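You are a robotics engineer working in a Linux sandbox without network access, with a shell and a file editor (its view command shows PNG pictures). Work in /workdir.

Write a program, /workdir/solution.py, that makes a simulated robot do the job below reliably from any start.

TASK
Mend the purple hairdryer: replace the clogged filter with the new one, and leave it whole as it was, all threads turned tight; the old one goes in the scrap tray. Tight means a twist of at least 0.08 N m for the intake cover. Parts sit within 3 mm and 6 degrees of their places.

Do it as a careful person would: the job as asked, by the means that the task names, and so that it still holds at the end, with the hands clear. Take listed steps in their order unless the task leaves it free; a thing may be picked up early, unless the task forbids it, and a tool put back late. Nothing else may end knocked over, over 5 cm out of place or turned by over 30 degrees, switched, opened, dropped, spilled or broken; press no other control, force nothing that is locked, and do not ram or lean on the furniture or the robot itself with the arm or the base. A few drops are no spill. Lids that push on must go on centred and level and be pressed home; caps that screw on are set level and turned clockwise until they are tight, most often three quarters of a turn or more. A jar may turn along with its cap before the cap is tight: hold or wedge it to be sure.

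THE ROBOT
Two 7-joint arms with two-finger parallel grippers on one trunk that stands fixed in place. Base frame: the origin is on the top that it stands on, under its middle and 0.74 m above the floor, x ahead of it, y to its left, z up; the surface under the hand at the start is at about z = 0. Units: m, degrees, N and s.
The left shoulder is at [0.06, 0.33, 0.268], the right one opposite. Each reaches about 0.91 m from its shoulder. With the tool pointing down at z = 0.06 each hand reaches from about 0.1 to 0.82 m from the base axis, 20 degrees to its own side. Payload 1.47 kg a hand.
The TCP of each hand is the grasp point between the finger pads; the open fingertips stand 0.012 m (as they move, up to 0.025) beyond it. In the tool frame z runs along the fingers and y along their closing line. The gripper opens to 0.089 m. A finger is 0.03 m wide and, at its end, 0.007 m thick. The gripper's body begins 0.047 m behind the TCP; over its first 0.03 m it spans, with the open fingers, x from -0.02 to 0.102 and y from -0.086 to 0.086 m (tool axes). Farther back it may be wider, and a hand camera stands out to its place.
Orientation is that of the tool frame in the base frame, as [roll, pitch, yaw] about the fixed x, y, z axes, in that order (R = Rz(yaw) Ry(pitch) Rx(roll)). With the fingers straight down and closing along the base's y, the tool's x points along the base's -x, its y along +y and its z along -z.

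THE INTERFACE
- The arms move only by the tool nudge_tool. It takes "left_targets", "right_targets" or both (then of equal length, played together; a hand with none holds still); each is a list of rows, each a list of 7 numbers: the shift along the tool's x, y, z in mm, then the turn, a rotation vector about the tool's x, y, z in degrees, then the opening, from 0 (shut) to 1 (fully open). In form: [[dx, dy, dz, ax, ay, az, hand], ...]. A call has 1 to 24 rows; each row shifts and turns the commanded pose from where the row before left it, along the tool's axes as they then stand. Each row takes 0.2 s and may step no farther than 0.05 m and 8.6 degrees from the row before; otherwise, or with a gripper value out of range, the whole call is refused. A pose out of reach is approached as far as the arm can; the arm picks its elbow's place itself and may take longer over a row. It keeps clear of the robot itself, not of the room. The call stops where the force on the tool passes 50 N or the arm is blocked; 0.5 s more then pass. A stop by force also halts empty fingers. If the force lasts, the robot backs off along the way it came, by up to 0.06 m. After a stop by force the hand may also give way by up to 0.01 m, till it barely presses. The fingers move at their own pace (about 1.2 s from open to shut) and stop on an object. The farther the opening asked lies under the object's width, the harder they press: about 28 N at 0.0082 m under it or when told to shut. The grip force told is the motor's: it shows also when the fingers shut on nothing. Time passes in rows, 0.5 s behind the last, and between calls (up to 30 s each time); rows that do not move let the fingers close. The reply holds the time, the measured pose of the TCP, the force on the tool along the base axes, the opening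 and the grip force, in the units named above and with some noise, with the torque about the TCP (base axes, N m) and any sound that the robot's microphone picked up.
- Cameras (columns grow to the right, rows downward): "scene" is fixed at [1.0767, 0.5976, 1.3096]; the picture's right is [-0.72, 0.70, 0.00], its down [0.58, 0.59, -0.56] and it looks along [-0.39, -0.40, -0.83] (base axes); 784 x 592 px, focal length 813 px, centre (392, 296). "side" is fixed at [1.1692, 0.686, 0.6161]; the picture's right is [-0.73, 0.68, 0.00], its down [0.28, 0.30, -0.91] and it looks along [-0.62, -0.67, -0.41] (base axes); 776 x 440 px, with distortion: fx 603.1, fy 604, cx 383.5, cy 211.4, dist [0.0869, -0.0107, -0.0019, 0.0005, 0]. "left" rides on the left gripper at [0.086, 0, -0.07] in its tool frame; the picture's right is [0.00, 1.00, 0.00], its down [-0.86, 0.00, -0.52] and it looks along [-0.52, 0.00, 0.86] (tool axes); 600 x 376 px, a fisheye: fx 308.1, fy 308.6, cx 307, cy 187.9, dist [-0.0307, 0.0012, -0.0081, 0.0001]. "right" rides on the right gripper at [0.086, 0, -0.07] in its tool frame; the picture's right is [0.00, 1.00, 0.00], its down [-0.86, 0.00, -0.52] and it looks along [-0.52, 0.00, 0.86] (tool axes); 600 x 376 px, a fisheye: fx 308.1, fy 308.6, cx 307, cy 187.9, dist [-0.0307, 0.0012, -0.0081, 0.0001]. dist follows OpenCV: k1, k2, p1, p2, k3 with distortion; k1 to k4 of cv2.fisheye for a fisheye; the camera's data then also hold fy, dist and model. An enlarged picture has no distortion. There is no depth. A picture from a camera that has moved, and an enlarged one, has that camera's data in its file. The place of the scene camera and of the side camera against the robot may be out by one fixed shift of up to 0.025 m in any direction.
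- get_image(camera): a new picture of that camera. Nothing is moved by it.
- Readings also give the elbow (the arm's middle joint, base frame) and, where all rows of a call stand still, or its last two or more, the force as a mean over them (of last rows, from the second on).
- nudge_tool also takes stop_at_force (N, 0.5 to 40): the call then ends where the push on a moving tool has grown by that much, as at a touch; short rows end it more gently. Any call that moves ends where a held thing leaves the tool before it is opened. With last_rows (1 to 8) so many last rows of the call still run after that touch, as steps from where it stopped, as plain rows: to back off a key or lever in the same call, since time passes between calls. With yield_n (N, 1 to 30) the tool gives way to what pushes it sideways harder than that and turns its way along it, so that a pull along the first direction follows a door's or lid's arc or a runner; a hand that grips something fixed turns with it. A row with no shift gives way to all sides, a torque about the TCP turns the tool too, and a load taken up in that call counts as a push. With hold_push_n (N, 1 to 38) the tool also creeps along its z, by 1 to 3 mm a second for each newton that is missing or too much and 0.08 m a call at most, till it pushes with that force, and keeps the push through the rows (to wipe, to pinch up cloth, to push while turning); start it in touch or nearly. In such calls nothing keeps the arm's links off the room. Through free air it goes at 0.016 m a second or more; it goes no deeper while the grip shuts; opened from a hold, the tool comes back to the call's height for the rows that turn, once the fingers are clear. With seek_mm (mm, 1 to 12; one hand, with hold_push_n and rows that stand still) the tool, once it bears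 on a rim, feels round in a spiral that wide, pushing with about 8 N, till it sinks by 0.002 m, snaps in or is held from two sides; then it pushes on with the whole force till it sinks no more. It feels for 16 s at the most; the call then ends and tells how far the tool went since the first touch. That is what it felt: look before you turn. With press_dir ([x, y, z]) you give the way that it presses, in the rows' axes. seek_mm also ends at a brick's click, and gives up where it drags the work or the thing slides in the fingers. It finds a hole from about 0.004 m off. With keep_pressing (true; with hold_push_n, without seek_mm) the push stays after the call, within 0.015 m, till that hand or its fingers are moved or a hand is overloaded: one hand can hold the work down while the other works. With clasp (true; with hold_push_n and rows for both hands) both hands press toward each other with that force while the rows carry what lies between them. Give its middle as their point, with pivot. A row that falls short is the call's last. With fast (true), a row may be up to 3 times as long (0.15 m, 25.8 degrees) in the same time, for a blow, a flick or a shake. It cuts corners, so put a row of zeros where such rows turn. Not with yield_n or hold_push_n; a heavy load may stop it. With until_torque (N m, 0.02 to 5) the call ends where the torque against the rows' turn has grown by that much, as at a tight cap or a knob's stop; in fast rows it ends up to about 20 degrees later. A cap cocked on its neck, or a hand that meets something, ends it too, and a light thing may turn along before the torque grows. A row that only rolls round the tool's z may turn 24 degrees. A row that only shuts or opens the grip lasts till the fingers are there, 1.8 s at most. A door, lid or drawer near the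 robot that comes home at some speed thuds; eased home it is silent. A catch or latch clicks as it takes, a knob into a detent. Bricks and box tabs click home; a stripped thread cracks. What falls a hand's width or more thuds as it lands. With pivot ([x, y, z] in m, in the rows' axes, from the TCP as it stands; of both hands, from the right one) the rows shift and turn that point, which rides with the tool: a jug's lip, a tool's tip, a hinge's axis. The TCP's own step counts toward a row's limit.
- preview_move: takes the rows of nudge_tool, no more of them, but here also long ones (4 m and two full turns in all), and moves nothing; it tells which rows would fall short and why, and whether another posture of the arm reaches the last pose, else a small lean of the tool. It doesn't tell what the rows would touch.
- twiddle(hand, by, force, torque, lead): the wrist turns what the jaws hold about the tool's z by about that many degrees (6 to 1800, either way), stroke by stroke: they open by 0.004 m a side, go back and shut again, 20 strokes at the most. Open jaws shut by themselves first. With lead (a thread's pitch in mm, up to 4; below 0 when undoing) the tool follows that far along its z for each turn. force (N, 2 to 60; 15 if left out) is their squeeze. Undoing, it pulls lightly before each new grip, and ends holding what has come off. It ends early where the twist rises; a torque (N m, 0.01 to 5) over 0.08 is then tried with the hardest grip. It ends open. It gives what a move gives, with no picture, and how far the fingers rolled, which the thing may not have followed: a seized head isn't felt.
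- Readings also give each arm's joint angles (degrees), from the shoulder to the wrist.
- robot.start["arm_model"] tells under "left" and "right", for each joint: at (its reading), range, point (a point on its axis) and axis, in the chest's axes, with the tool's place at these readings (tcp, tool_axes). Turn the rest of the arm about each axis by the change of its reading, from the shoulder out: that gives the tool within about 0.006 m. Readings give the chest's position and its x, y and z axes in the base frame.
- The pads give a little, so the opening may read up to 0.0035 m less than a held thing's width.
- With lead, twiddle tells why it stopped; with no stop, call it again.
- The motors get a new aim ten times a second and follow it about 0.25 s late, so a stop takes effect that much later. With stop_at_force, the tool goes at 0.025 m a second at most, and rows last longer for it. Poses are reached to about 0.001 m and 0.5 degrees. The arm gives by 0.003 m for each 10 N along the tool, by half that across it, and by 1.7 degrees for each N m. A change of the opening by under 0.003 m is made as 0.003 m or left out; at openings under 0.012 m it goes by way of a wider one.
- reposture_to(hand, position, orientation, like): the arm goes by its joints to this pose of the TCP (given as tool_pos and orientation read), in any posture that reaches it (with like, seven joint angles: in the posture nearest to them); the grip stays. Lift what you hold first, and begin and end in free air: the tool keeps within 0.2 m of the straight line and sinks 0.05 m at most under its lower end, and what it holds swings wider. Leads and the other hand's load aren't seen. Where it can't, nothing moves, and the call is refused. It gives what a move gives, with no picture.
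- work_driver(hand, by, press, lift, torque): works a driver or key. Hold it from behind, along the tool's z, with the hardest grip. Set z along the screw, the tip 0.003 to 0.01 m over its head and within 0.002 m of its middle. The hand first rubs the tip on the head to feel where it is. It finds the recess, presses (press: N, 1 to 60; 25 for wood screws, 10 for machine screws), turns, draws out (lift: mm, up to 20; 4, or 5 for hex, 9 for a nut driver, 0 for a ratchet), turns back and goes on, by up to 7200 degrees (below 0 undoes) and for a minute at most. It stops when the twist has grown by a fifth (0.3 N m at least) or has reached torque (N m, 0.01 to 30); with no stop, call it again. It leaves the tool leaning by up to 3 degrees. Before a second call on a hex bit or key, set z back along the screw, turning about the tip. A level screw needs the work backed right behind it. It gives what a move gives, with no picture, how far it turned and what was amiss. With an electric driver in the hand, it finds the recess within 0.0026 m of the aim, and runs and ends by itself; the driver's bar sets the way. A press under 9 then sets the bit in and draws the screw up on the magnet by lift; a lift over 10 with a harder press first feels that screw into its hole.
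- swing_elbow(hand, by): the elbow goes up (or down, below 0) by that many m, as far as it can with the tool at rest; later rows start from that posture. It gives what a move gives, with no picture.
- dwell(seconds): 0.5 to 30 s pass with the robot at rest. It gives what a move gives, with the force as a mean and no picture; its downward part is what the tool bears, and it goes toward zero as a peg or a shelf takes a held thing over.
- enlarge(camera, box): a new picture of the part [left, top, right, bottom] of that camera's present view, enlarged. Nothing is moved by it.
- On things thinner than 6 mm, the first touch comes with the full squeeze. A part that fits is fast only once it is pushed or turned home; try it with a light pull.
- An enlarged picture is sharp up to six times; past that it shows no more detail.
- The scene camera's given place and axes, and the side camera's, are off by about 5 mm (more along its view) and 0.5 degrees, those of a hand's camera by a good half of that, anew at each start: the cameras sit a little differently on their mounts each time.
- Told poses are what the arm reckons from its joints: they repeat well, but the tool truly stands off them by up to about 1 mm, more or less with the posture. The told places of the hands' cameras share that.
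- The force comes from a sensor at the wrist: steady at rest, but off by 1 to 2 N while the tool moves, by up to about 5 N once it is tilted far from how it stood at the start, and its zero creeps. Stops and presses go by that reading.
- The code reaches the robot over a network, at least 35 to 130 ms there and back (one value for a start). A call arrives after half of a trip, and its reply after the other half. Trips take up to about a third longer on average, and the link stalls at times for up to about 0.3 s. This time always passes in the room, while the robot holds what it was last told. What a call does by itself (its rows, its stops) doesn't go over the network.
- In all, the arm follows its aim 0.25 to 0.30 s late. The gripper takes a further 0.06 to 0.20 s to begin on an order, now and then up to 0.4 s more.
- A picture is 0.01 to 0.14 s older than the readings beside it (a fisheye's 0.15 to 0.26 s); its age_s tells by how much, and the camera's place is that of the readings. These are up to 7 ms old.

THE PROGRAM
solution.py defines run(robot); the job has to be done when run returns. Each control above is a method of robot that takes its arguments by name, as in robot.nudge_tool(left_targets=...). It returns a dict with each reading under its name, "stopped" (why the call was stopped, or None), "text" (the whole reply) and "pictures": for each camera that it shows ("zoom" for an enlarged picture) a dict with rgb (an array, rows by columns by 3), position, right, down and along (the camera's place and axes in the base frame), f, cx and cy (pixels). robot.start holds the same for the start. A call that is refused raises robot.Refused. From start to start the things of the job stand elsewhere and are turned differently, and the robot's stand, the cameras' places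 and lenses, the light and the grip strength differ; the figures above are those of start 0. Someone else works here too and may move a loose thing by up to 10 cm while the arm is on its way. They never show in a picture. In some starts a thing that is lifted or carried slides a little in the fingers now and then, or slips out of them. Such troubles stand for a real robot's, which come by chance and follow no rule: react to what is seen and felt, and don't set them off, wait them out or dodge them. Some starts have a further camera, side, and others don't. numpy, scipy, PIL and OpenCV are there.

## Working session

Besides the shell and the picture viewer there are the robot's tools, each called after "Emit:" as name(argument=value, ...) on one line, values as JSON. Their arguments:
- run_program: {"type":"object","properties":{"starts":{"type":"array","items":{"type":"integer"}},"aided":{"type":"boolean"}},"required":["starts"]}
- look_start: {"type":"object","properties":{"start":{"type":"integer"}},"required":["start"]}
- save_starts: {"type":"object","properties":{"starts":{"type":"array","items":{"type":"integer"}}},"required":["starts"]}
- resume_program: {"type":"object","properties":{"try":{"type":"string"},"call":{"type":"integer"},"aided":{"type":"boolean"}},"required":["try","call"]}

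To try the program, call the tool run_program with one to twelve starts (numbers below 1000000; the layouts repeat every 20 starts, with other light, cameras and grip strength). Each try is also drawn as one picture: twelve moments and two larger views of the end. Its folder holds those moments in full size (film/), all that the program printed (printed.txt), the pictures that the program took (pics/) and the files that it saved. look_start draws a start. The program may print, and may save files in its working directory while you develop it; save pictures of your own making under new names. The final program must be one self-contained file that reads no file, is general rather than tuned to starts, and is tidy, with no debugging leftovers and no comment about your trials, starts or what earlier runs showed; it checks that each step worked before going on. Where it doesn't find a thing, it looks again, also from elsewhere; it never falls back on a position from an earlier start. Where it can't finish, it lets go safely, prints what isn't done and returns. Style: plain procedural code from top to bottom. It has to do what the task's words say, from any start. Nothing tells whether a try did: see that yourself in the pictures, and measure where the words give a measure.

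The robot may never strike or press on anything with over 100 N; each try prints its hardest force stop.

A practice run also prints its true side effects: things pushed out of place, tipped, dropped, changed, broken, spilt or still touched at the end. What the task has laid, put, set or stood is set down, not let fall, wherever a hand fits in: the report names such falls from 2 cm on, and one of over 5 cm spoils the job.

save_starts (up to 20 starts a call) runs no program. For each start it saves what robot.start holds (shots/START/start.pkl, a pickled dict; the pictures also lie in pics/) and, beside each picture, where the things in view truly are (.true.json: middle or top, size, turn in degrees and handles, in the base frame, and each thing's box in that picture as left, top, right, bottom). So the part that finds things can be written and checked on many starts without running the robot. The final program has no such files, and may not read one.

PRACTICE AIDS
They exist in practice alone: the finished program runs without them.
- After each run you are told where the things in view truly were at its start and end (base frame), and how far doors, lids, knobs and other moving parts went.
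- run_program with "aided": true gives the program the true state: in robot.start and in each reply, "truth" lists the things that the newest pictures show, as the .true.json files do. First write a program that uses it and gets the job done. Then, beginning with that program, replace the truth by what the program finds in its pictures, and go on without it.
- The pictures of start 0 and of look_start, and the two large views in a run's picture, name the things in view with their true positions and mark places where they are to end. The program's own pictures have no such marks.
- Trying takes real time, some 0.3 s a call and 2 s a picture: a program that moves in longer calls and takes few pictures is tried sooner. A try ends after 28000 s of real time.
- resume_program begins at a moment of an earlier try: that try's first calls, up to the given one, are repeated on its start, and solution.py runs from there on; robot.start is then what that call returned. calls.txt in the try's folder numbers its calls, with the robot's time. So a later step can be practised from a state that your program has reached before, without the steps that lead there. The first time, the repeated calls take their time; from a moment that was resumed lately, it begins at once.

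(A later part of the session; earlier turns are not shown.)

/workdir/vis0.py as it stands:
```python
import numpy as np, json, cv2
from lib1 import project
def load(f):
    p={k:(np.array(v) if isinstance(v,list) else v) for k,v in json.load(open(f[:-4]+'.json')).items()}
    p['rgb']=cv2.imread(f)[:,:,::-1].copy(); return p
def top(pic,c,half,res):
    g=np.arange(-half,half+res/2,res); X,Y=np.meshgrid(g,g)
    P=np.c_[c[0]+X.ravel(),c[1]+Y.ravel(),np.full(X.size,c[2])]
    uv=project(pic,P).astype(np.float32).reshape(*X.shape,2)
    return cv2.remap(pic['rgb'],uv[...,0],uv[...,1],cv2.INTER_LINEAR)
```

View /workdir/m.png

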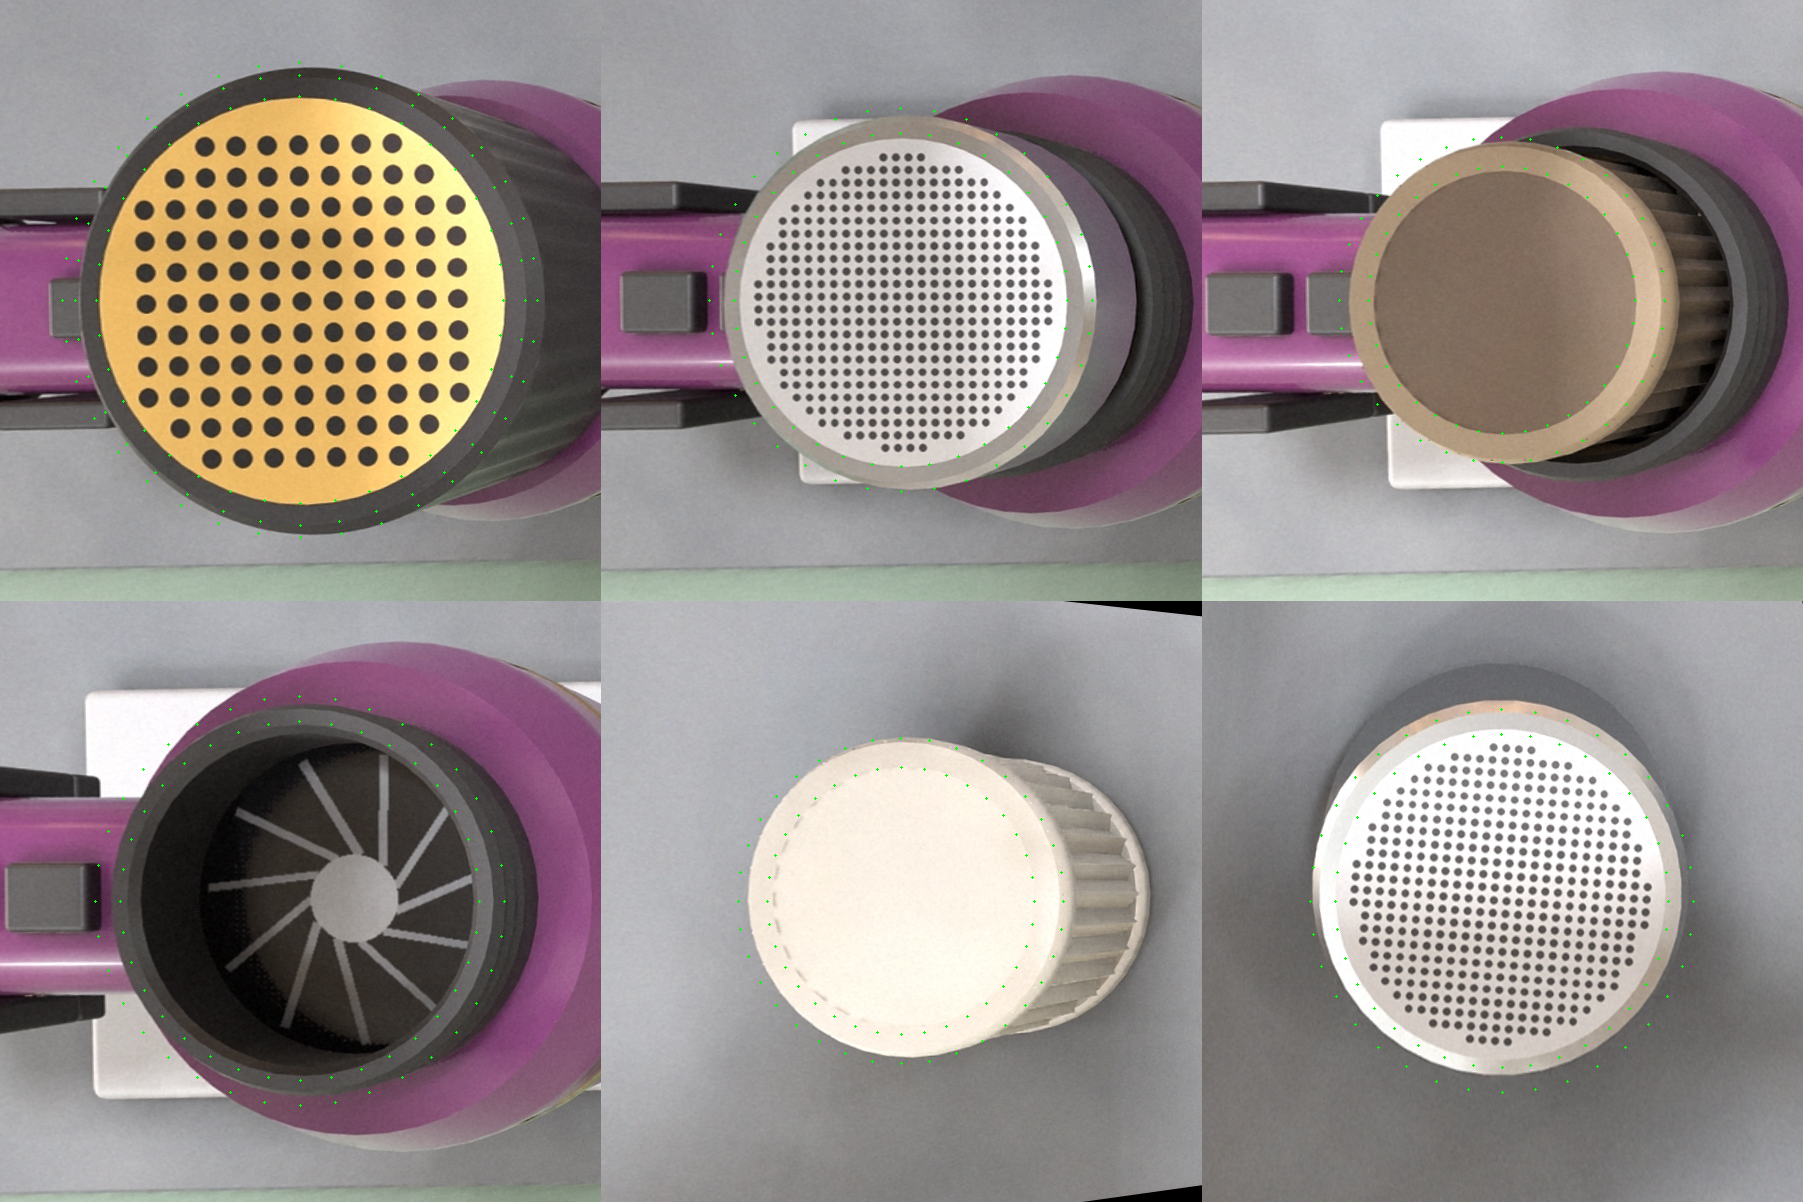

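```bash
cd /workdir; mkdir -p src; cat > src/a_head.py <<'E'
"""Replaces the intake filter of the purple hairdryer.

The dryer stands nose down in its holder. From the top, its intake holds a screw cover, a lint
screen and the filter. All three are squat cylinders, so each is measured by fitting a circle
to its top face in the pictures of a hand camera. Lengths are in m and angles in degrees.
"""
from collections import namedtuple
from types import SimpleNamespace

import cv2
import numpy as np
from scipy.optimize import least_squares
from scipy.spatial.transform import Rotation

# ring: radius of the circle that is seen on the top face; edge: +1 if it is brighter outside
# of that circle, else -1; seat: height of the top face in the dryer, from that of the tight
# cover; hold: how far the top face lies beyond the TCP when the part is gripped.
Part = namedtuple("Part", "name width height ring edge seat hold")
COVER = Part("intake cover", 0.057, 0.0325, 0.0244, -1, 0.0, -0.004)
SCREEN = Part("lint screen", 0.046, 0.0123, 0.0174, -1, -0.0044, 0.013)
OLD_FILTER = Part("clogged filter", 0.039, 0.026, 0.0157, 1, -0.0065, 0.0135)
NEW_FILTER = Part("new filter", 0.039, 0.026, 0.0189, -1, -0.0065, 0.0135)
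NECK = Part("empty intake", 0.048, 0.012, 0.0211, 1, -0.0207, 0.0)

# The middle of a part's top face, and the direction in which that face looks.
Face = namedtuple("Face", "top axis")

UP = np.array([0.0, 0.0, 1.0])

E
cat > src/b_vision.py <<'E'

# ---------------------------------------------------------------- geometry

def unit(vector):
    return vector / np.linalg.norm(vector)


def apart(a, b):
    """The level distance between two points."""
    return float(np.hypot(a[0] - b[0], a[1] - b[1]))


def bearing(vector):
    return float(np.degrees(np.arctan2(vector[1], vector[0])))


def level_way(angle):
    return np.array([np.cos(np.radians(angle)), np.sin(np.radians(angle)), 0.0])


def wrap(angle):
    return (angle + 180) % 360 - 180


def tilt(axis):
    return float(np.degrees(np.arccos(np.clip(axis[2], -1, 1))))


def across(axis):
    """Two unit vectors that span the plane across an axis, as the rows of a matrix."""
    first = unit(np.cross([0, 1, 0] if abs(axis[1]) < 0.9 else [-1, 0, 0], axis))
    return np.array([first, np.cross(axis, first)])


def circle(count):
    angles = np.linspace(0, 2 * np.pi, count, endpoint=False)
    return np.column_stack([np.cos(angles), np.sin(angles)])


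def camera_axes(picture):
    return np.column_stack([picture["right"], picture["down"], picture["along"]])


def remounted(picture, error):
    """The picture with its camera shifted and turned by error, in the camera's own axes."""
    axes = camera_axes(picture)
    right, down, along = (axes @ Rotation.from_rotvec(error[3:]).as_matrix()).T
    position = picture["position"] + axes @ error[:3]
    return dict(picture, position=position, right=right, down=down, along=along)


def project(picture, points):
    """The pixels at which a picture shows points of the base frame."""
    local = (points - picture["position"]) @ camera_axes(picture)
    depth = np.maximum(local[..., 2], 1e-3)
    x, y = local[..., 0] / depth, local[..., 1] / depth
    r2 = x * x + y * y + 1e-12
    if picture.get("model") == "fisheye":
        angle = np.minimum(np.arctan(np.sqrt(r2)), 1.3)
        gain = angle * np.polyval([*picture["dist"][::-1], 1], angle ** 2) / np.sqrt(r2)
    elif "dist" in picture:
        gain = np.polyval([*picture["dist"][1::-1], 1], np.minimum(r2, 1))
    else:
        gain = 1
    return np.stack([picture["cx"] + picture["f"] * gain * x,
                     picture["cy"] + picture.get("fy", picture["f"]) * gain * y], axis=-1)


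def on_plane(picture, pixels, face):
    """Where the pixels of an enlarged picture lie on the plane of a face."""
    rays = np.column_stack([(pixels - [picture["cx"], picture["cy"]]) / picture["f"],
                            np.ones(len(pixels))]) @ camera_axes(picture).T
    lengths = (face.top - picture["position"]) @ face.axis / (rays @ face.axis)
    return picture["position"] + rays * lengths[:, None]


def pixels_per_metre(picture, point):
    return picture["f"] / max((point - picture["position"]) @ picture["along"], 0.03)


def sample(image, picture, points, outside=np.nan):
    """The values of an image at a two-dimensional array of points."""
    pixels = project(picture, points).astype(np.float32)
    return cv2.remap(image.astype(np.float32), pixels, None, cv2.INTER_LINEAR,
                     borderValue=(outside,) * 3)


def plane_grid(face, half, step):
    """A square grid of points on the plane of a face."""
    ticks = np.arange(-half, half + step / 2, step)
    return face.top + np.stack(np.meshgrid(ticks, ticks), axis=-1) @ across(face.axis)


# ---------------------------------------------------------------- finding parts in pictures

def blur(image, sigma):
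    return cv2.GaussianBlur(image, (0, 0), max(sigma, 0.5))


def disc(diameter):
    size = 2 * max(int(diameter / 2), 1) + 1
    return cv2.getStructuringElement(cv2.MORPH_ELLIPSE, (size, size))


def brightness(rgb):
    return np.log(rgb.astype(np.float32).mean(axis=-1) + 15)


def warmth(rgb):
    """How much a colour leans to yellow or brown: about 0 for grey and 0.5 for gold."""
    return (np.minimum(rgb[..., 0], 1.25 * rgb[..., 1]) - rgb[..., 2]) / (rgb[..., 0] + 10.0)


def ring_response(view, radius, edge, contrast):
    """For each pixel of a view, how much of a circle about it runs along an edge (0 to 1).

    An edge of 0 accepts both polarities.
    """
    dy, dx = np.gradient(blur(view, 1.0))
    norm = np.hypot(dx, dy) + contrast
    dx, dy = np.nan_to_num(dx / norm), np.nan_to_num(dy / norm)
    y, x = np.mgrid[-int(radius) - 3:int(radius) + 4, -int(radius) - 3:int(radius) + 4]
    weight = np.exp(-0.5 * (np.hypot(x, y) - radius) ** 2)
    weight /= weight.sum()
    angle = np.arctan2(y, x)
    if edge == 0:
        dx, dy, angle = dx * dx - dy * dy, 2 * dx * dy, 2 * angle
    return (edge or 1) * (cv2.filter2D(dx, -1, weight * np.cos(angle))
                          + cv2.filter2D(dy, -1, weight * np.sin(angle)))


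def candidates(picture, part, middle, half):
    """The likeliest places of an upright part whose top is about as high as middle."""
    step = 0.002
    grid = plane_grid(Face(middle, UP), half, step)
    rgb = sample(blur(picture["rgb"], 0.4 * step * pixels_per_metre(picture, middle)),
                 picture, grid)
    light = brightness(rgb)
    warm = blur(np.nan_to_num(warmth(rgb)), 0.006 / step)
    if part is COVER:
        score = ring_response(light, part.ring / step, -1, 0.05) + np.minimum(warm, 0.3)
    elif part is NEW_FILTER:
        score = ring_response(light, part.ring / step, -1, 0.03) - np.maximum(warm - 0.2, 0)
    else:
        score = ring_response(light, (part.width / 2 - 0.001) / step, 0, 0.01)
        score += np.minimum(warm, 0.3) if part is OLD_FILTER else 0.2 - np.abs(warm)
    peaks = (score >= cv2.dilate(score, np.ones((21, 21)))) & (score > 0.3)
    return list(grid[peaks][np.argsort(-score[peaks])])


def mesh_outline(light, scale):
    """An image that is bright inside the hull of the largest patch of the screen's holes."""
    holes = cv2.morphologyEx(light, cv2.MORPH_BLACKHAT, disc(0.0015 * scale)) > 0.14
    _, _, stats, middles = cv2.connectedComponentsWithStats(holes.astype(np.uint8))
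    longest = stats[:, 2:4].max(axis=1) / scale
    middles = middles[(longest < 0.0016) & (stats[:, 4] / scale ** 2 > 1.2e-7)]
    gaps = np.linalg.norm(middles[:, None] - middles, axis=-1) / scale
    middles = middles[(gaps < 0.0026).sum(axis=1) >= 5]
    outline = np.zeros(light.shape, np.uint8)
    if len(middles) > 200:
        middles = middles[np.linalg.norm(middles - np.median(middles, axis=0), axis=1)
                          < 0.023 * scale]
        hull = cv2.convexHull(np.round(middles * 16).astype(np.int32))
        cv2.fillPoly(outline, [hull], 255, cv2.LINE_AA, shift=4)
    return outline.astype(np.float32) / 255


def ring_image(picture, part, scale):
    """An image in which the ring of a part stands out as an edge."""
    light = blur(brightness(picture["rgb"]), 0.00012 * scale)
    if part is SCREEN:
        return mesh_outline(light, scale)
    if part is COVER:
        return cv2.morphologyEx(light, cv2.MORPH_CLOSE, disc(0.003 * scale))
    return light


def ring_misses(picture, pixels, face, radius):
    return np.linalg.norm(on_plane(picture, pixels, face) - face.top, axis=1) - radius


def refine_ring(image, picture, part, face):
    """Fits a part's ring to the edges near a first guess.

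    Returns the face, the pixels that lie on its ring, and their share of the whole ring.
    """
    guess, step = face, 0.0001

    def moved(change):
        return Face(guess.top + change[:3] / 1000,
                    unit(guess.axis + change[3:] @ across(guess.axis) / 20))

    change = np.zeros(5)
    for window in (0.003, 0.002, 0.001, 0.0007):
        spokes = circle(90) @ across(face.axis)
        offsets = np.arange(-window, window, step)
        points = face.top + spokes[:, None] * (part.ring + offsets)[:, None]
        profiles = cv2.GaussianBlur(sample(image, picture, points), (9, 1), 1.5)
        slopes = np.nan_to_num(part.edge * np.gradient(profiles, axis=1))
        best = np.argmax(slopes * np.exp(-(offsets / window) ** 2), axis=1)
        rows = np.flatnonzero(slopes[np.arange(90), best] > 0.006)
        if len(rows) < 30:
            return face, None, 0.0
        pixels = project(picture, points[rows, best[rows]])
        change = least_squares(
            lambda c: np.r_[1000 * ring_misses(picture, pixels, moved(c), part.ring), c / 50],
            change, loss="soft_l1", f_scale=0.1, max_nfev=30).x
        face = moved(change)
    close = np.abs(ring_misses(picture, pixels, face, part.ring)) < 0.0003
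    return face, pixels[close], close.sum() / 90


def looks_like(picture, part, face):
    """Whether the colours of a fitted face are those of the part."""
    def band(inner, outer):
        spokes = circle(60) @ across(face.axis)
        points = face.top + spokes[:, None] * np.linspace(inner, outer, 12)[:, None]
        return sample(picture["rgb"], picture, points, outside=0).reshape(-1, 3)

    middle = band(0.003, 0.0145)
    warm = np.median(warmth(middle))
    dark, typical = np.percentile(brightness(middle), [8, 60])
    if part is COVER:
        return warm > 0.12 and typical - dark > 0.25
    if part is OLD_FILTER:
        return warm > 0.1 and typical - dark < 0.3
    if part is NEW_FILTER:
        rim = np.median(brightness(band(0.0165, 0.018)))
        return typical > np.log(110) and typical - dark < 0.25 and rim - typical < 0.12
    if part is NECK:
        return dark < np.log(90)
    return True


def fit_face(picture, part, guess, half):
    """The face of a part within half of a guess in an enlarged picture, and its ring's pixels."""
    scale = pixels_per_metre(picture, guess.top)
    image = ring_image(picture, part, scale)
    step = 0.0008
    smooth = blur(image, 0.5 * step * scale)
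    leaning = [unit(guess.axis + np.tan(np.radians(angle)) * way)
               for angle, count in ((13, 6), (26, 12), (39, 12))
               for way in circle(count) @ across(guess.axis)]
    for axes in ([guess.axis], leaning):
        starts = []
        for axis in axes:
            grid = plane_grid(Face(guess.top, axis), half + part.ring, step)
            score = ring_response(sample(smooth, picture, grid), part.ring / step, part.edge, 0.02)
            starts.append((score.max(), Face(grid.reshape(-1, 3)[score.argmax()], axis)))
        for _, start in sorted(starts, key=lambda entry: -entry[0])[:3]:
            face, pixels, share = refine_ring(image, picture, part, start)
            if (share > 0.7 and np.linalg.norm(face.top - start.top) < 0.04
                    and looks_like(picture, part, face)):
                return face, pixels
    return None, None
E
cat > t3.py <<'E'
import time,sys
exec(open('src/a_head.py').read()+open('src/b_vision.py').read())
from vis0 import load
np.set_printoptions(precision=2,suppress=True)
x=np.load('cal5.npy')
A='runs/007_start5/pics/';B='runs/008_start5/pics/'
L=[(A+'006',COVER,(0.553,0.064,0.1887)),(A+'009',COVER,(0.553,0.064,0.1887)),(A+'016',COVER,(0.553,0.064,0.1887)),(A+'023',COVER,(0.553,0.065,0.264)),(A+'033',COVER,(0.5,-0.089,0.041)),
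(A+'038',SCREEN,(0.552,0.064,0.184)),(A+'044',SCREEN,(0.552,0.064,0.184)),(A+'052',SCREEN,(0.552,0.064,0.238)),(B+'062',SCREEN,(0.39,-0.09,0.02)),(B+'114',SCREEN,(0.384,-0.08,0.02)),
(B+'066',OLD_FILTER,(0.552,0.064,0.182)),(B+'072',OLD_FILTER,(0.552,0.064,0.182)),(B+'085',OLD_FILTER,(0.158,0.094,0.03)),(B+'090',NECK,(0.552,0.064,0.168)),(B+'128',NECK,(0.552,0.064,0.168)),(B+'094',NEW_FILTER,(0.694,0.079,0.034)),
('runs/005_start5/pics/036',SCREEN,(0.555,0.072,0.188))]
for f,part,c in L:
    p=remounted(load(f+'_zoom.png'),x[:6]); c=np.array(c); t=time.time()
    face,px=fit_face(p,part,Face(c+[0.004,-0.003,0.003],UP),0.015); t=time.time()-t
    others=[q.name for q in (COVER,SCREEN,OLD_FILTER,NEW_FILTER,NECK) if q is not part and fit_face(p,q,Face(c,UP),0.015)[0] is not None]
    print(f[-3:],part.name,None if face is None else (face.top*1000,round(tilt(face.axis),1),len(px)),round(t,2),others)
E
python3 t3.py
```

```text
006 intake cover (array([552.56,  64.39, 187.79]), 0.4, 70) 0.05 []
009 intake cover (array([552.55,  64.1 , 188.19]), 0.3, 89) 0.04 []
016 intake cover (array([552.31,  64.11, 187.79]), 0.7, 85) 0.04 []
023 intake cover None 0.18 []
033 intake cover (array([499.82, -88.35,  39.78]), 0.4, 90) 0.04 []
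038 lint screen (array([552.49,  64.28, 184.48]), 0.3, 90) 0.04 []
044 lint screen (array([553.25,  64.12, 184.18]), 0.5, 90) 0.04 []
052 lint screen (array([553.02,  63.85, 237.78]), 0.8, 81) 0.04 []
062 lint screen (array([389.79, -91.36,  21.18]), 0.4, 90) 0.03 []
114 lint screen (array([389.17, -91.52,  20.03]), 0.2, 90) 0.03 []
066 clogged filter (array([553.  ,  64.33, 182.98]), 0.3, 90) 0.03 ['empty intake']
072 clogged filter (array([553.03,  64.06, 181.83]), 0.4, 90) 0.03 []
085 clogged filter (array([158.79,  94.77,  31.34]), 0.3, 90) 0.02 []
090 empty intake (array([560.75,  63.24, 169.06]), 5.8, 67) 0.03 []
128 empty intake (array([561.04,  63.44, 169.05]), 5.3, 65) 0.03 []
094 new filter (array([696.22,  78.53,  35.66]), 1.5, 87) 0.03 []
036 lint screen None 0.14 []
```

```bash
cd /workdir; cat > t4.py <<'E'
exec(open('t3.py').read().split("for f,part,c in L")[0])
out=[]
for i in (0,3,13,16):
    f,part,c=L[i]; p=remounted(load(f+'_zoom.png'),x[:6]); c=np.array(c)
    sc=pixels_per_metre(p,c); im=ring_image(p,part,sc)
    face,px,sh=refine_ring(im,p,part,Face(c,UP)); print(face.top*1000,tilt(face.axis),sh,looks_like(p,part,face),sc)
    v=cv2.cvtColor(cv2.normalize(im,None,0,255,cv2.NORM_MINMAX).astype(np.uint8),cv2.COLOR_GRAY2RGB)
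    if px is not None:
        for q in px: cv2.circle(v,(int(q[0]),int(q[1])),2,(255,0,0),-1)
    out.append(cv2.resize(v,(600,600)))
cv2.imwrite('m.png',np.vstack([np.hstack(out[:2]),np.hstack(out[2:])])[:,:,::-1])
E
python3 t4.py
```

```text
[552.56  64.35 187.91] 0.40380583589093955 0.8 True 7193.646443802159
[550.    66.26 265.72] 2.8697653244267656 0.5777777777777777 True 6781.940906207857
[549.95  64.36 162.6 ] 2.5061503765043036 0.8666666666666667 True 7271.893373524688
[557.73  74.87 184.05] 31.121796392158938 0.6777777777777778 True 7625.428245113799
```

View /workdir/m.png

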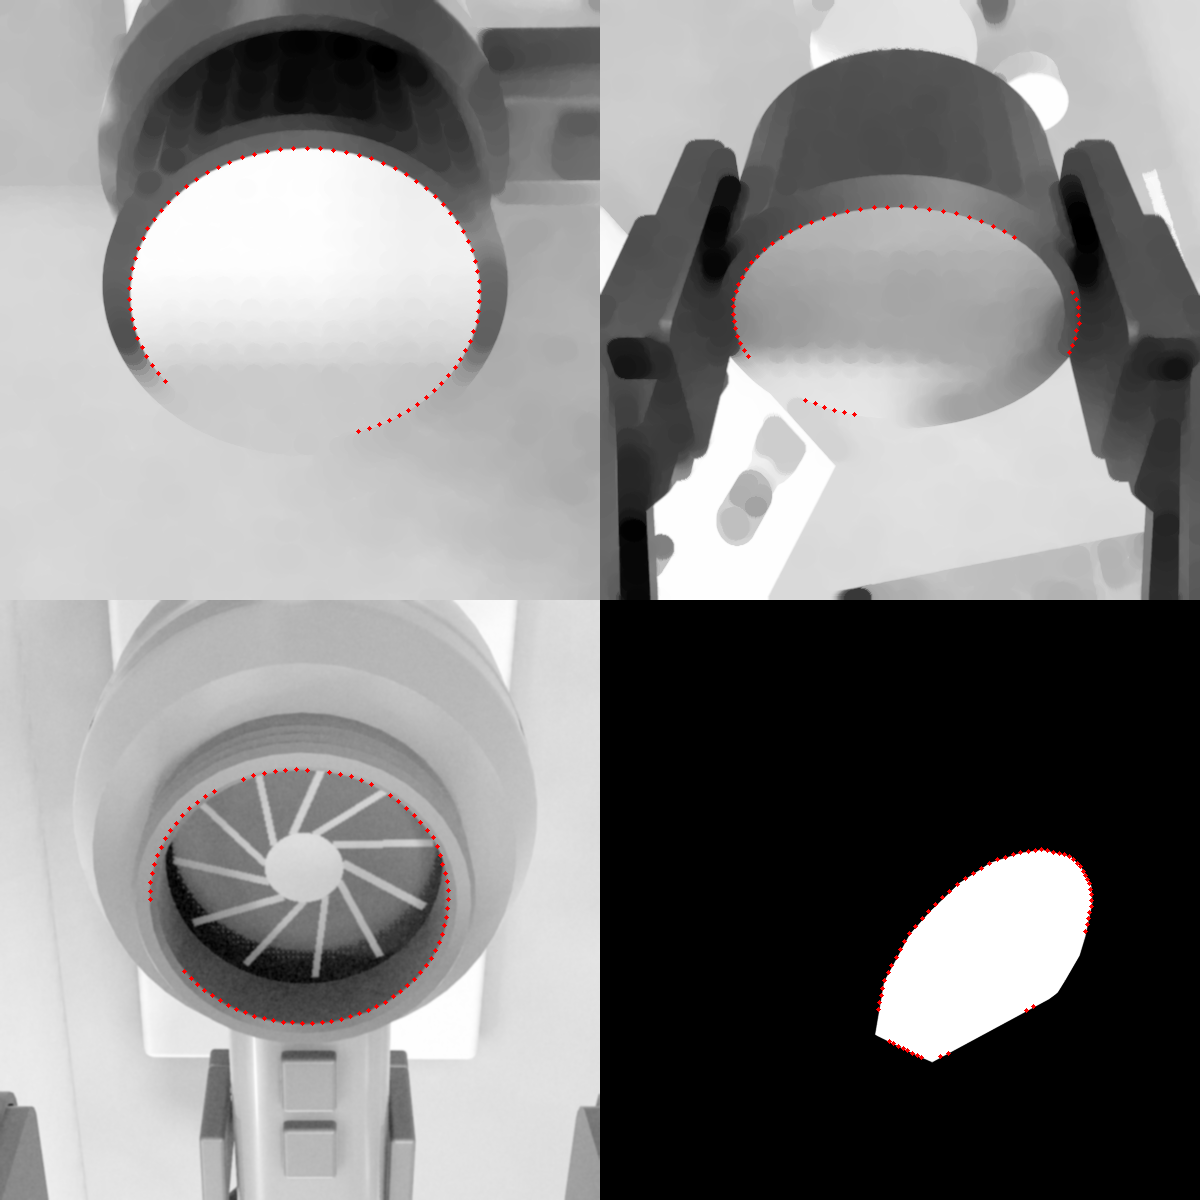

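```bash
cd /workdir; python3 - <<'E'
s=open('src/a_head.py').read()
s=s.replace('NECK = Part("empty intake", 0.048, 0.012, 0.0211, 1, -0.0207, 0.0)','FAN_HUB = Part("fan hub", 0.011, 0.0, 0.0057, -1, -0.0325, 0.0)')
open('src/a_head.py','w').write(s)
s=open('src/b_vision.py').read()
a=s.index('def ring_image'); b=s.index('def ring_misses')
s=s[:a]+'''def ring_image(picture, part, scale):
    """An image in which the ring of a part stands out as an edge."""
    rgb = blur(picture["rgb"].astype(np.float32), 0.00012 * scale)
    if part is SCREEN:
        return 15 + 100 * mesh_outline(brightness(rgb), scale)
    if part is COVER:
        gold = np.maximum(rgb[..., :2].min(axis=-1) - rgb[..., 2], 0)
        return 15 + cv2.morphologyEx(gold, cv2.MORPH_CLOSE, disc(0.003 * scale))
    light = 15 + rgb.mean(axis=-1)
    if part is FAN_HUB:
        return cv2.morphologyEx(light, cv2.MORPH_OPEN, disc(0.004 * scale))
    return light


'''+s[b:]
s=s.replace('''        slopes = np.nan_to_num(part.edge * np.gradient(profiles, axis=1))
''','''        slopes = np.nan_to_num(part.edge * np.gradient(profiles, axis=1)
                               / profiles.mean(axis=1, keepdims=True))
''')
s=s.replace("smooth = blur(image, 0.5 * step * scale)","smooth = np.log(blur(image, 0.5 * step * scale))")
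s=s.replace('''    if part is NECK:
        return dark < np.log(90)
''','''    if part is FAN_HUB:
        hub, fan = (np.median(brightness(band(*radii))) for radii in ((0, 0.004), (0.008, 0.011)))
        return hub - fan > 0.3
''')
s=s.replace("share > 0.7","share > 0.65")
open('src/b_vision.py','w').write(s)
s=open('t3.py').read().replace("NECK,(0.552,0.064,0.168)","FAN_HUB,(0.552,0.064,0.156)").replace('NECK','FAN_HUB')
open('t3.py','w').write(s)
E
python3 t3.py
```

```text
006 intake cover (array([552.58,  64.38, 188.02]), 0.3, 90) 0.05 []
009 intake cover (array([552.76,  64.12, 188.67]), 0.4, 90) 0.05 []
016 intake cover (array([552.38,  64.13, 188.11]), 0.4, 90) 0.05 []
023 intake cover (array([552.43,  64.32, 262.95]), 0.4, 90) 0.05 []
033 intake cover (array([499.82, -88.45,  39.97]), 0.3, 90) 0.05 []
038 lint screen (array([552.52,  64.29, 184.53]), 0.3, 90) 0.04 []
044 lint screen (array([553.21,  64.13, 184.15]), 0.5, 90) 0.04 []
052 lint screen (array([552.78,  63.86, 237.61]), 0.5, 89) 0.04 []
062 lint screen (array([389.77, -91.35,  21.14]), 0.5, 90) 0.04 []
114 lint screen (array([389.18, -91.51,  20.05]), 0.5, 90) 0.04 []
066 clogged filter (array([553.03,  64.32, 183.06]), 0.4, 90) 0.03 []
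072 clogged filter (array([553.06,  64.07, 181.86]), 0.4, 90) 0.03 ['fan hub']
085 clogged filter (array([158.83,  94.77,  31.43]), 0.3, 90) 0.03 []
090 fan hub (array([552.34,  63.81, 156.05]), 0.7, 90) 0.05 []
128 fan hub (array([553.12,  63.63, 157.  ]), 0.5, 90) 0.05 []
094 new filter (array([696.16,  78.53,  35.6 ]), 1.5, 87) 0.03 []
036 lint screen (array([554.1 ,  74.88, 188.99]), 33.5, 85) 0.04 ['fan hub']
```

```bash
cd /workdir && ls -la && ls src runs && cat src/a_head.py && cat src/b_vision.py
```

```text
total 13440
drwxr-xr-x  7 agent agent    4096 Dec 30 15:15 .
drwxr-xr-x 22 root  root     4096 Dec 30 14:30 ..
-rw-r--r--  1 agent agent     667 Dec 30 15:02 body.py
-rw-r--r--  1 agent agent     200 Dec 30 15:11 cal5.npy
-rw-r--r--  1 agent agent    2889 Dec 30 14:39 lib0.py
-rw-r--r--  1 agent agent    3305 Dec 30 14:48 lib1.py
-rw-r--r--  1 agent agent     545 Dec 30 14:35 lst.py
-rw-r--r--  1 agent agent  629037 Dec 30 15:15 m.png
-rw-r--r--  1 agent agent 4019468 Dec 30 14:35 m0.png
-rw-r--r--  1 agent agent 3892362 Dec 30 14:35 m1.png
-rw-r--r--  1 agent agent 3845057 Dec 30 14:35 m2.png
-rw-r--r--  1 agent agent 1282139 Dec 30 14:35 m3.png
-rw-r--r--  1 agent agent     523 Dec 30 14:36 mont.py
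drwxr-xr-x  2 agent agent    4096 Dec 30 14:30 pics
drwxr-xr-x 10 agent agent    4096 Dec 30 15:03 runs
drwxr-xr-x 22 agent agent    4096 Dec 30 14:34 shots
-rw-r--r--  1 agent agent    4253 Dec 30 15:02 solution.py
drwxr-xr-x  2 agent agent    4096 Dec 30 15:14 src
drwxr-xr-x  3 agent agent    4096 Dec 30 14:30 start0
-rw-r--r--  1 agent agent    1182 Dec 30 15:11 t1.py
-rw-r--r--  1 agent agent     994 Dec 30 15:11 t2.py
-rw-r--r--  1 agent agent    1329 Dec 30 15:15 t3.py
-rw-r--r--  1 agent agent     649 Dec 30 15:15 t4.py
-rw-r--r--  1 agent agent     506 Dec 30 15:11 vis0.py
runs:
002_start5
003_start5
004_start5
005_start5
006_start5
007_start5
008_start5
009_start5

src:
a_head.py
b_vision.py
"""Replaces the intake filter of the purple hairdryer.

The dryer stands nose down in its holder. From the top, its intake holds a screw cover, a lint
screen and the filter. All three are squat cylinders, so each is measured by fitting a circle
to its top face in the pictures of a hand camera. Lengths are in m and angles in degrees.
"""
from collections import namedtuple
from types import SimpleNamespace

import cv2
import numpy as np
from scipy.optimize import least_squares
from scipy.spatial.transform import Rotation

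# ring: radius of the circle that is seen on the top face; edge: +1 if it is brighter outside
# of that circle, else -1; seat: height of the top face in the dryer, from that of the tight
# cover; hold: how far the top face lies beyond the TCP when the part is gripped.
Part = namedtuple("Part", "name width height ring edge seat hold")
COVER = Part("intake cover", 0.057, 0.0325, 0.0244, -1, 0.0, -0.004)
SCREEN = Part("lint screen", 0.046, 0.0123, 0.0174, -1, -0.0044, 0.013)
OLD_FILTER = Part("clogged filter", 0.039, 0.026, 0.0157, 1, -0.0065, 0.0135)
NEW_FILTER = Part("new filter", 0.039, 0.026, 0.0189, -1, -0.0065, 0.0135)
FAN_HUB = Part("fan hub", 0.011, 0.0, 0.0057, -1, -0.0325, 0.0)

# The middle of a part's top face, and the direction in which that face looks.
Face = namedtuple("Face", "top axis")

UP = np.array([0.0, 0.0, 1.0])


# ---------------------------------------------------------------- geometry

def unit(vector):
    return vector / np.linalg.norm(vector)


def apart(a, b):
    """The level distance between two points."""
    return float(np.hypot(a[0] - b[0], a[1] - b[1]))


def bearing(vector):
    return float(np.degrees(np.arctan2(vector[1], vector[0])))


def level_way(angle):
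    return np.array([np.cos(np.radians(angle)), np.sin(np.radians(angle)), 0.0])


def wrap(angle):
    return (angle + 180) % 360 - 180


def tilt(axis):
    return float(np.degrees(np.arccos(np.clip(axis[2], -1, 1))))


def across(axis):
    """Two unit vectors that span the plane across an axis, as the rows of a matrix."""
    first = unit(np.cross([0, 1, 0] if abs(axis[1]) < 0.9 else [-1, 0, 0], axis))
    return np.array([first, np.cross(axis, first)])


def circle(count):
    angles = np.linspace(0, 2 * np.pi, count, endpoint=False)
    return np.column_stack([np.cos(angles), np.sin(angles)])


def camera_axes(picture):
    return np.column_stack([picture["right"], picture["down"], picture["along"]])


def remounted(picture, error):
    """The picture with its camera shifted and turned by error, in the camera's own axes."""
    axes = camera_axes(picture)
    right, down, along = (axes @ Rotation.from_rotvec(error[3:]).as_matrix()).T
    position = picture["position"] + axes @ error[:3]
    return dict(picture, position=position, right=right, down=down, along=along)


def project(picture, points):
    """The pixels at which a picture shows points of the base frame."""
    local = (points - picture["position"]) @ camera_axes(picture)
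    depth = np.maximum(local[..., 2], 1e-3)
    x, y = local[..., 0] / depth, local[..., 1] / depth
    r2 = x * x + y * y + 1e-12
    if picture.get("model") == "fisheye":
        angle = np.minimum(np.arctan(np.sqrt(r2)), 1.3)
        gain = angle * np.polyval([*picture["dist"][::-1], 1], angle ** 2) / np.sqrt(r2)
    elif "dist" in picture:
        gain = np.polyval([*picture["dist"][1::-1], 1], np.minimum(r2, 1))
    else:
        gain = 1
    return np.stack([picture["cx"] + picture["f"] * gain * x,
                     picture["cy"] + picture.get("fy", picture["f"]) * gain * y], axis=-1)


def on_plane(picture, pixels, face):
    """Where the pixels of an enlarged picture lie on the plane of a face."""
    rays = np.column_stack([(pixels - [picture["cx"], picture["cy"]]) / picture["f"],
                            np.ones(len(pixels))]) @ camera_axes(picture).T
    lengths = (face.top - picture["position"]) @ face.axis / (rays @ face.axis)
    return picture["position"] + rays * lengths[:, None]


def pixels_per_metre(picture, point):
    return picture["f"] / max((point - picture["position"]) @ picture["along"], 0.03)


def sample(image, picture, points, outside=np.nan):
    """The values of an image at a two-dimensional array of points."""
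    pixels = project(picture, points).astype(np.float32)
    return cv2.remap(image.astype(np.float32), pixels, None, cv2.INTER_LINEAR,
                     borderValue=(outside,) * 3)


def plane_grid(face, half, step):
    """A square grid of points on the plane of a face."""
    ticks = np.arange(-half, half + step / 2, step)
    return face.top + np.stack(np.meshgrid(ticks, ticks), axis=-1) @ across(face.axis)


# ---------------------------------------------------------------- finding parts in pictures

def blur(image, sigma):
    return cv2.GaussianBlur(image, (0, 0), max(sigma, 0.5))


def disc(diameter):
    size = 2 * max(int(diameter / 2), 1) + 1
    return cv2.getStructuringElement(cv2.MORPH_ELLIPSE, (size, size))


def brightness(rgb):
    return np.log(rgb.astype(np.float32).mean(axis=-1) + 15)


def warmth(rgb):
    """How much a colour leans to yellow or brown: about 0 for grey and 0.5 for gold."""
    return (np.minimum(rgb[..., 0], 1.25 * rgb[..., 1]) - rgb[..., 2]) / (rgb[..., 0] + 10.0)


def ring_response(view, radius, edge, contrast):
    """For each pixel of a view, how much of a circle about it runs along an edge (0 to 1).

    An edge of 0 accepts both polarities.
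    """
    dy, dx = np.gradient(blur(view, 1.0))
    norm = np.hypot(dx, dy) + contrast
    dx, dy = np.nan_to_num(dx / norm), np.nan_to_num(dy / norm)
    y, x = np.mgrid[-int(radius) - 3:int(radius) + 4, -int(radius) - 3:int(radius) + 4]
    weight = np.exp(-0.5 * (np.hypot(x, y) - radius) ** 2)
    weight /= weight.sum()
    angle = np.arctan2(y, x)
    if edge == 0:
        dx, dy, angle = dx * dx - dy * dy, 2 * dx * dy, 2 * angle
    return (edge or 1) * (cv2.filter2D(dx, -1, weight * np.cos(angle))
                          + cv2.filter2D(dy, -1, weight * np.sin(angle)))


def candidates(picture, part, middle, half):
    """The likeliest places of an upright part whose top is about as high as middle."""
    step = 0.002
    grid = plane_grid(Face(middle, UP), half, step)
    rgb = sample(blur(picture["rgb"], 0.4 * step * pixels_per_metre(picture, middle)),
                 picture, grid)
    light = brightness(rgb)
    warm = blur(np.nan_to_num(warmth(rgb)), 0.006 / step)
    if part is COVER:
        score = ring_response(light, part.ring / step, -1, 0.05) + np.minimum(warm, 0.3)
    elif part is NEW_FILTER:
        score = ring_response(light, part.ring / step, -1, 0.03) - np.maximum(warm - 0.2, 0)
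    else:
        score = ring_response(light, (part.width / 2 - 0.001) / step, 0, 0.01)
        score += np.minimum(warm, 0.3) if part is OLD_FILTER else 0.2 - np.abs(warm)
    peaks = (score >= cv2.dilate(score, np.ones((21, 21)))) & (score > 0.3)
    return list(grid[peaks][np.argsort(-score[peaks])])


def mesh_outline(light, scale):
    """An image that is bright inside the hull of the largest patch of the screen's holes."""
    holes = cv2.morphologyEx(light, cv2.MORPH_BLACKHAT, disc(0.0015 * scale)) > 0.14
    _, _, stats, middles = cv2.connectedComponentsWithStats(holes.astype(np.uint8))
    longest = stats[:, 2:4].max(axis=1) / scale
    middles = middles[(longest < 0.0016) & (stats[:, 4] / scale ** 2 > 1.2e-7)]
    gaps = np.linalg.norm(middles[:, None] - middles, axis=-1) / scale
    middles = middles[(gaps < 0.0026).sum(axis=1) >= 5]
    outline = np.zeros(light.shape, np.uint8)
    if len(middles) > 200:
        middles = middles[np.linalg.norm(middles - np.median(middles, axis=0), axis=1)
                          < 0.023 * scale]
        hull = cv2.convexHull(np.round(middles * 16).astype(np.int32))
        cv2.fillPoly(outline, [hull], 255, cv2.LINE_AA, shift=4)
    return outline.astype(np.float32) / 255


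def ring_image(picture, part, scale):
    """An image in which the ring of a part stands out as an edge."""
    rgb = blur(picture["rgb"].astype(np.float32), 0.00012 * scale)
    if part is SCREEN:
        return 15 + 100 * mesh_outline(brightness(rgb), scale)
    if part is COVER:
        gold = np.maximum(rgb[..., :2].min(axis=-1) - rgb[..., 2], 0)
        return 15 + cv2.morphologyEx(gold, cv2.MORPH_CLOSE, disc(0.003 * scale))
    light = 15 + rgb.mean(axis=-1)
    if part is FAN_HUB:
        return cv2.morphologyEx(light, cv2.MORPH_OPEN, disc(0.004 * scale))
    return light


def ring_misses(picture, pixels, face, radius):
    return np.linalg.norm(on_plane(picture, pixels, face) - face.top, axis=1) - radius


def refine_ring(image, picture, part, face):
    """Fits a part's ring to the edges near a first guess.

    Returns the face, the pixels that lie on its ring, and their share of the whole ring.
    """
    guess, step = face, 0.0001

    def moved(change):
        return Face(guess.top + change[:3] / 1000,
                    unit(guess.axis + change[3:] @ across(guess.axis) / 20))

    change = np.zeros(5)
    for window in (0.003, 0.002, 0.001, 0.0007):
        spokes = circle(90) @ across(face.axis)
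        offsets = np.arange(-window, window, step)
        points = face.top + spokes[:, None] * (part.ring + offsets)[:, None]
        profiles = cv2.GaussianBlur(sample(image, picture, points), (9, 1), 1.5)
        slopes = np.nan_to_num(part.edge * np.gradient(profiles, axis=1)
                               / profiles.mean(axis=1, keepdims=True))
        best = np.argmax(slopes * np.exp(-(offsets / window) ** 2), axis=1)
        rows = np.flatnonzero(slopes[np.arange(90), best] > 0.006)
        if len(rows) < 30:
            return face, None, 0.0
        pixels = project(picture, points[rows, best[rows]])
        change = least_squares(
            lambda c: np.r_[1000 * ring_misses(picture, pixels, moved(c), part.ring), c / 50],
            change, loss="soft_l1", f_scale=0.1, max_nfev=30).x
        face = moved(change)
    close = np.abs(ring_misses(picture, pixels, face, part.ring)) < 0.0003
    return face, pixels[close], close.sum() / 90


def looks_like(picture, part, face):
    """Whether the colours of a fitted face are those of the part."""
    def band(inner, outer):
        spokes = circle(60) @ across(face.axis)
        points = face.top + spokes[:, None] * np.linspace(inner, outer, 12)[:, None]
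        return sample(picture["rgb"], picture, points, outside=0).reshape(-1, 3)

    middle = band(0.003, 0.0145)
    warm = np.median(warmth(middle))
    dark, typical = np.percentile(brightness(middle), [8, 60])
    if part is COVER:
        return warm > 0.12 and typical - dark > 0.25
    if part is OLD_FILTER:
        return warm > 0.1 and typical - dark < 0.3
    if part is NEW_FILTER:
        rim = np.median(brightness(band(0.0165, 0.018)))
        return typical > np.log(110) and typical - dark < 0.25 and rim - typical < 0.12
    if part is FAN_HUB:
        hub, fan = (np.median(brightness(band(*radii))) for radii in ((0, 0.004), (0.008, 0.011)))
        return hub - fan > 0.3
    return True


def fit_face(picture, part, guess, half):
    """The face of a part within half of a guess in an enlarged picture, and its ring's pixels."""
    scale = pixels_per_metre(picture, guess.top)
    image = ring_image(picture, part, scale)
    step = 0.0008
    smooth = np.log(blur(image, 0.5 * step * scale))
    leaning = [unit(guess.axis + np.tan(np.radians(angle)) * way)
               for angle, count in ((13, 6), (26, 12), (39, 12))
               for way in circle(count) @ across(guess.axis)]
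    for axes in ([guess.axis], leaning):
        starts = []
        for axis in axes:
            grid = plane_grid(Face(guess.top, axis), half + part.ring, step)
            score = ring_response(sample(smooth, picture, grid), part.ring / step, part.edge, 0.02)
            starts.append((score.max(), Face(grid.reshape(-1, 3)[score.argmax()], axis)))
        for _, start in sorted(starts, key=lambda entry: -entry[0])[:3]:
            face, pixels, share = refine_ring(image, picture, part, start)
            if (share > 0.65 and np.linalg.norm(face.top - start.top) < 0.04
                    and looks_like(picture, part, face)):
                return face, pixels
    return None, None
```

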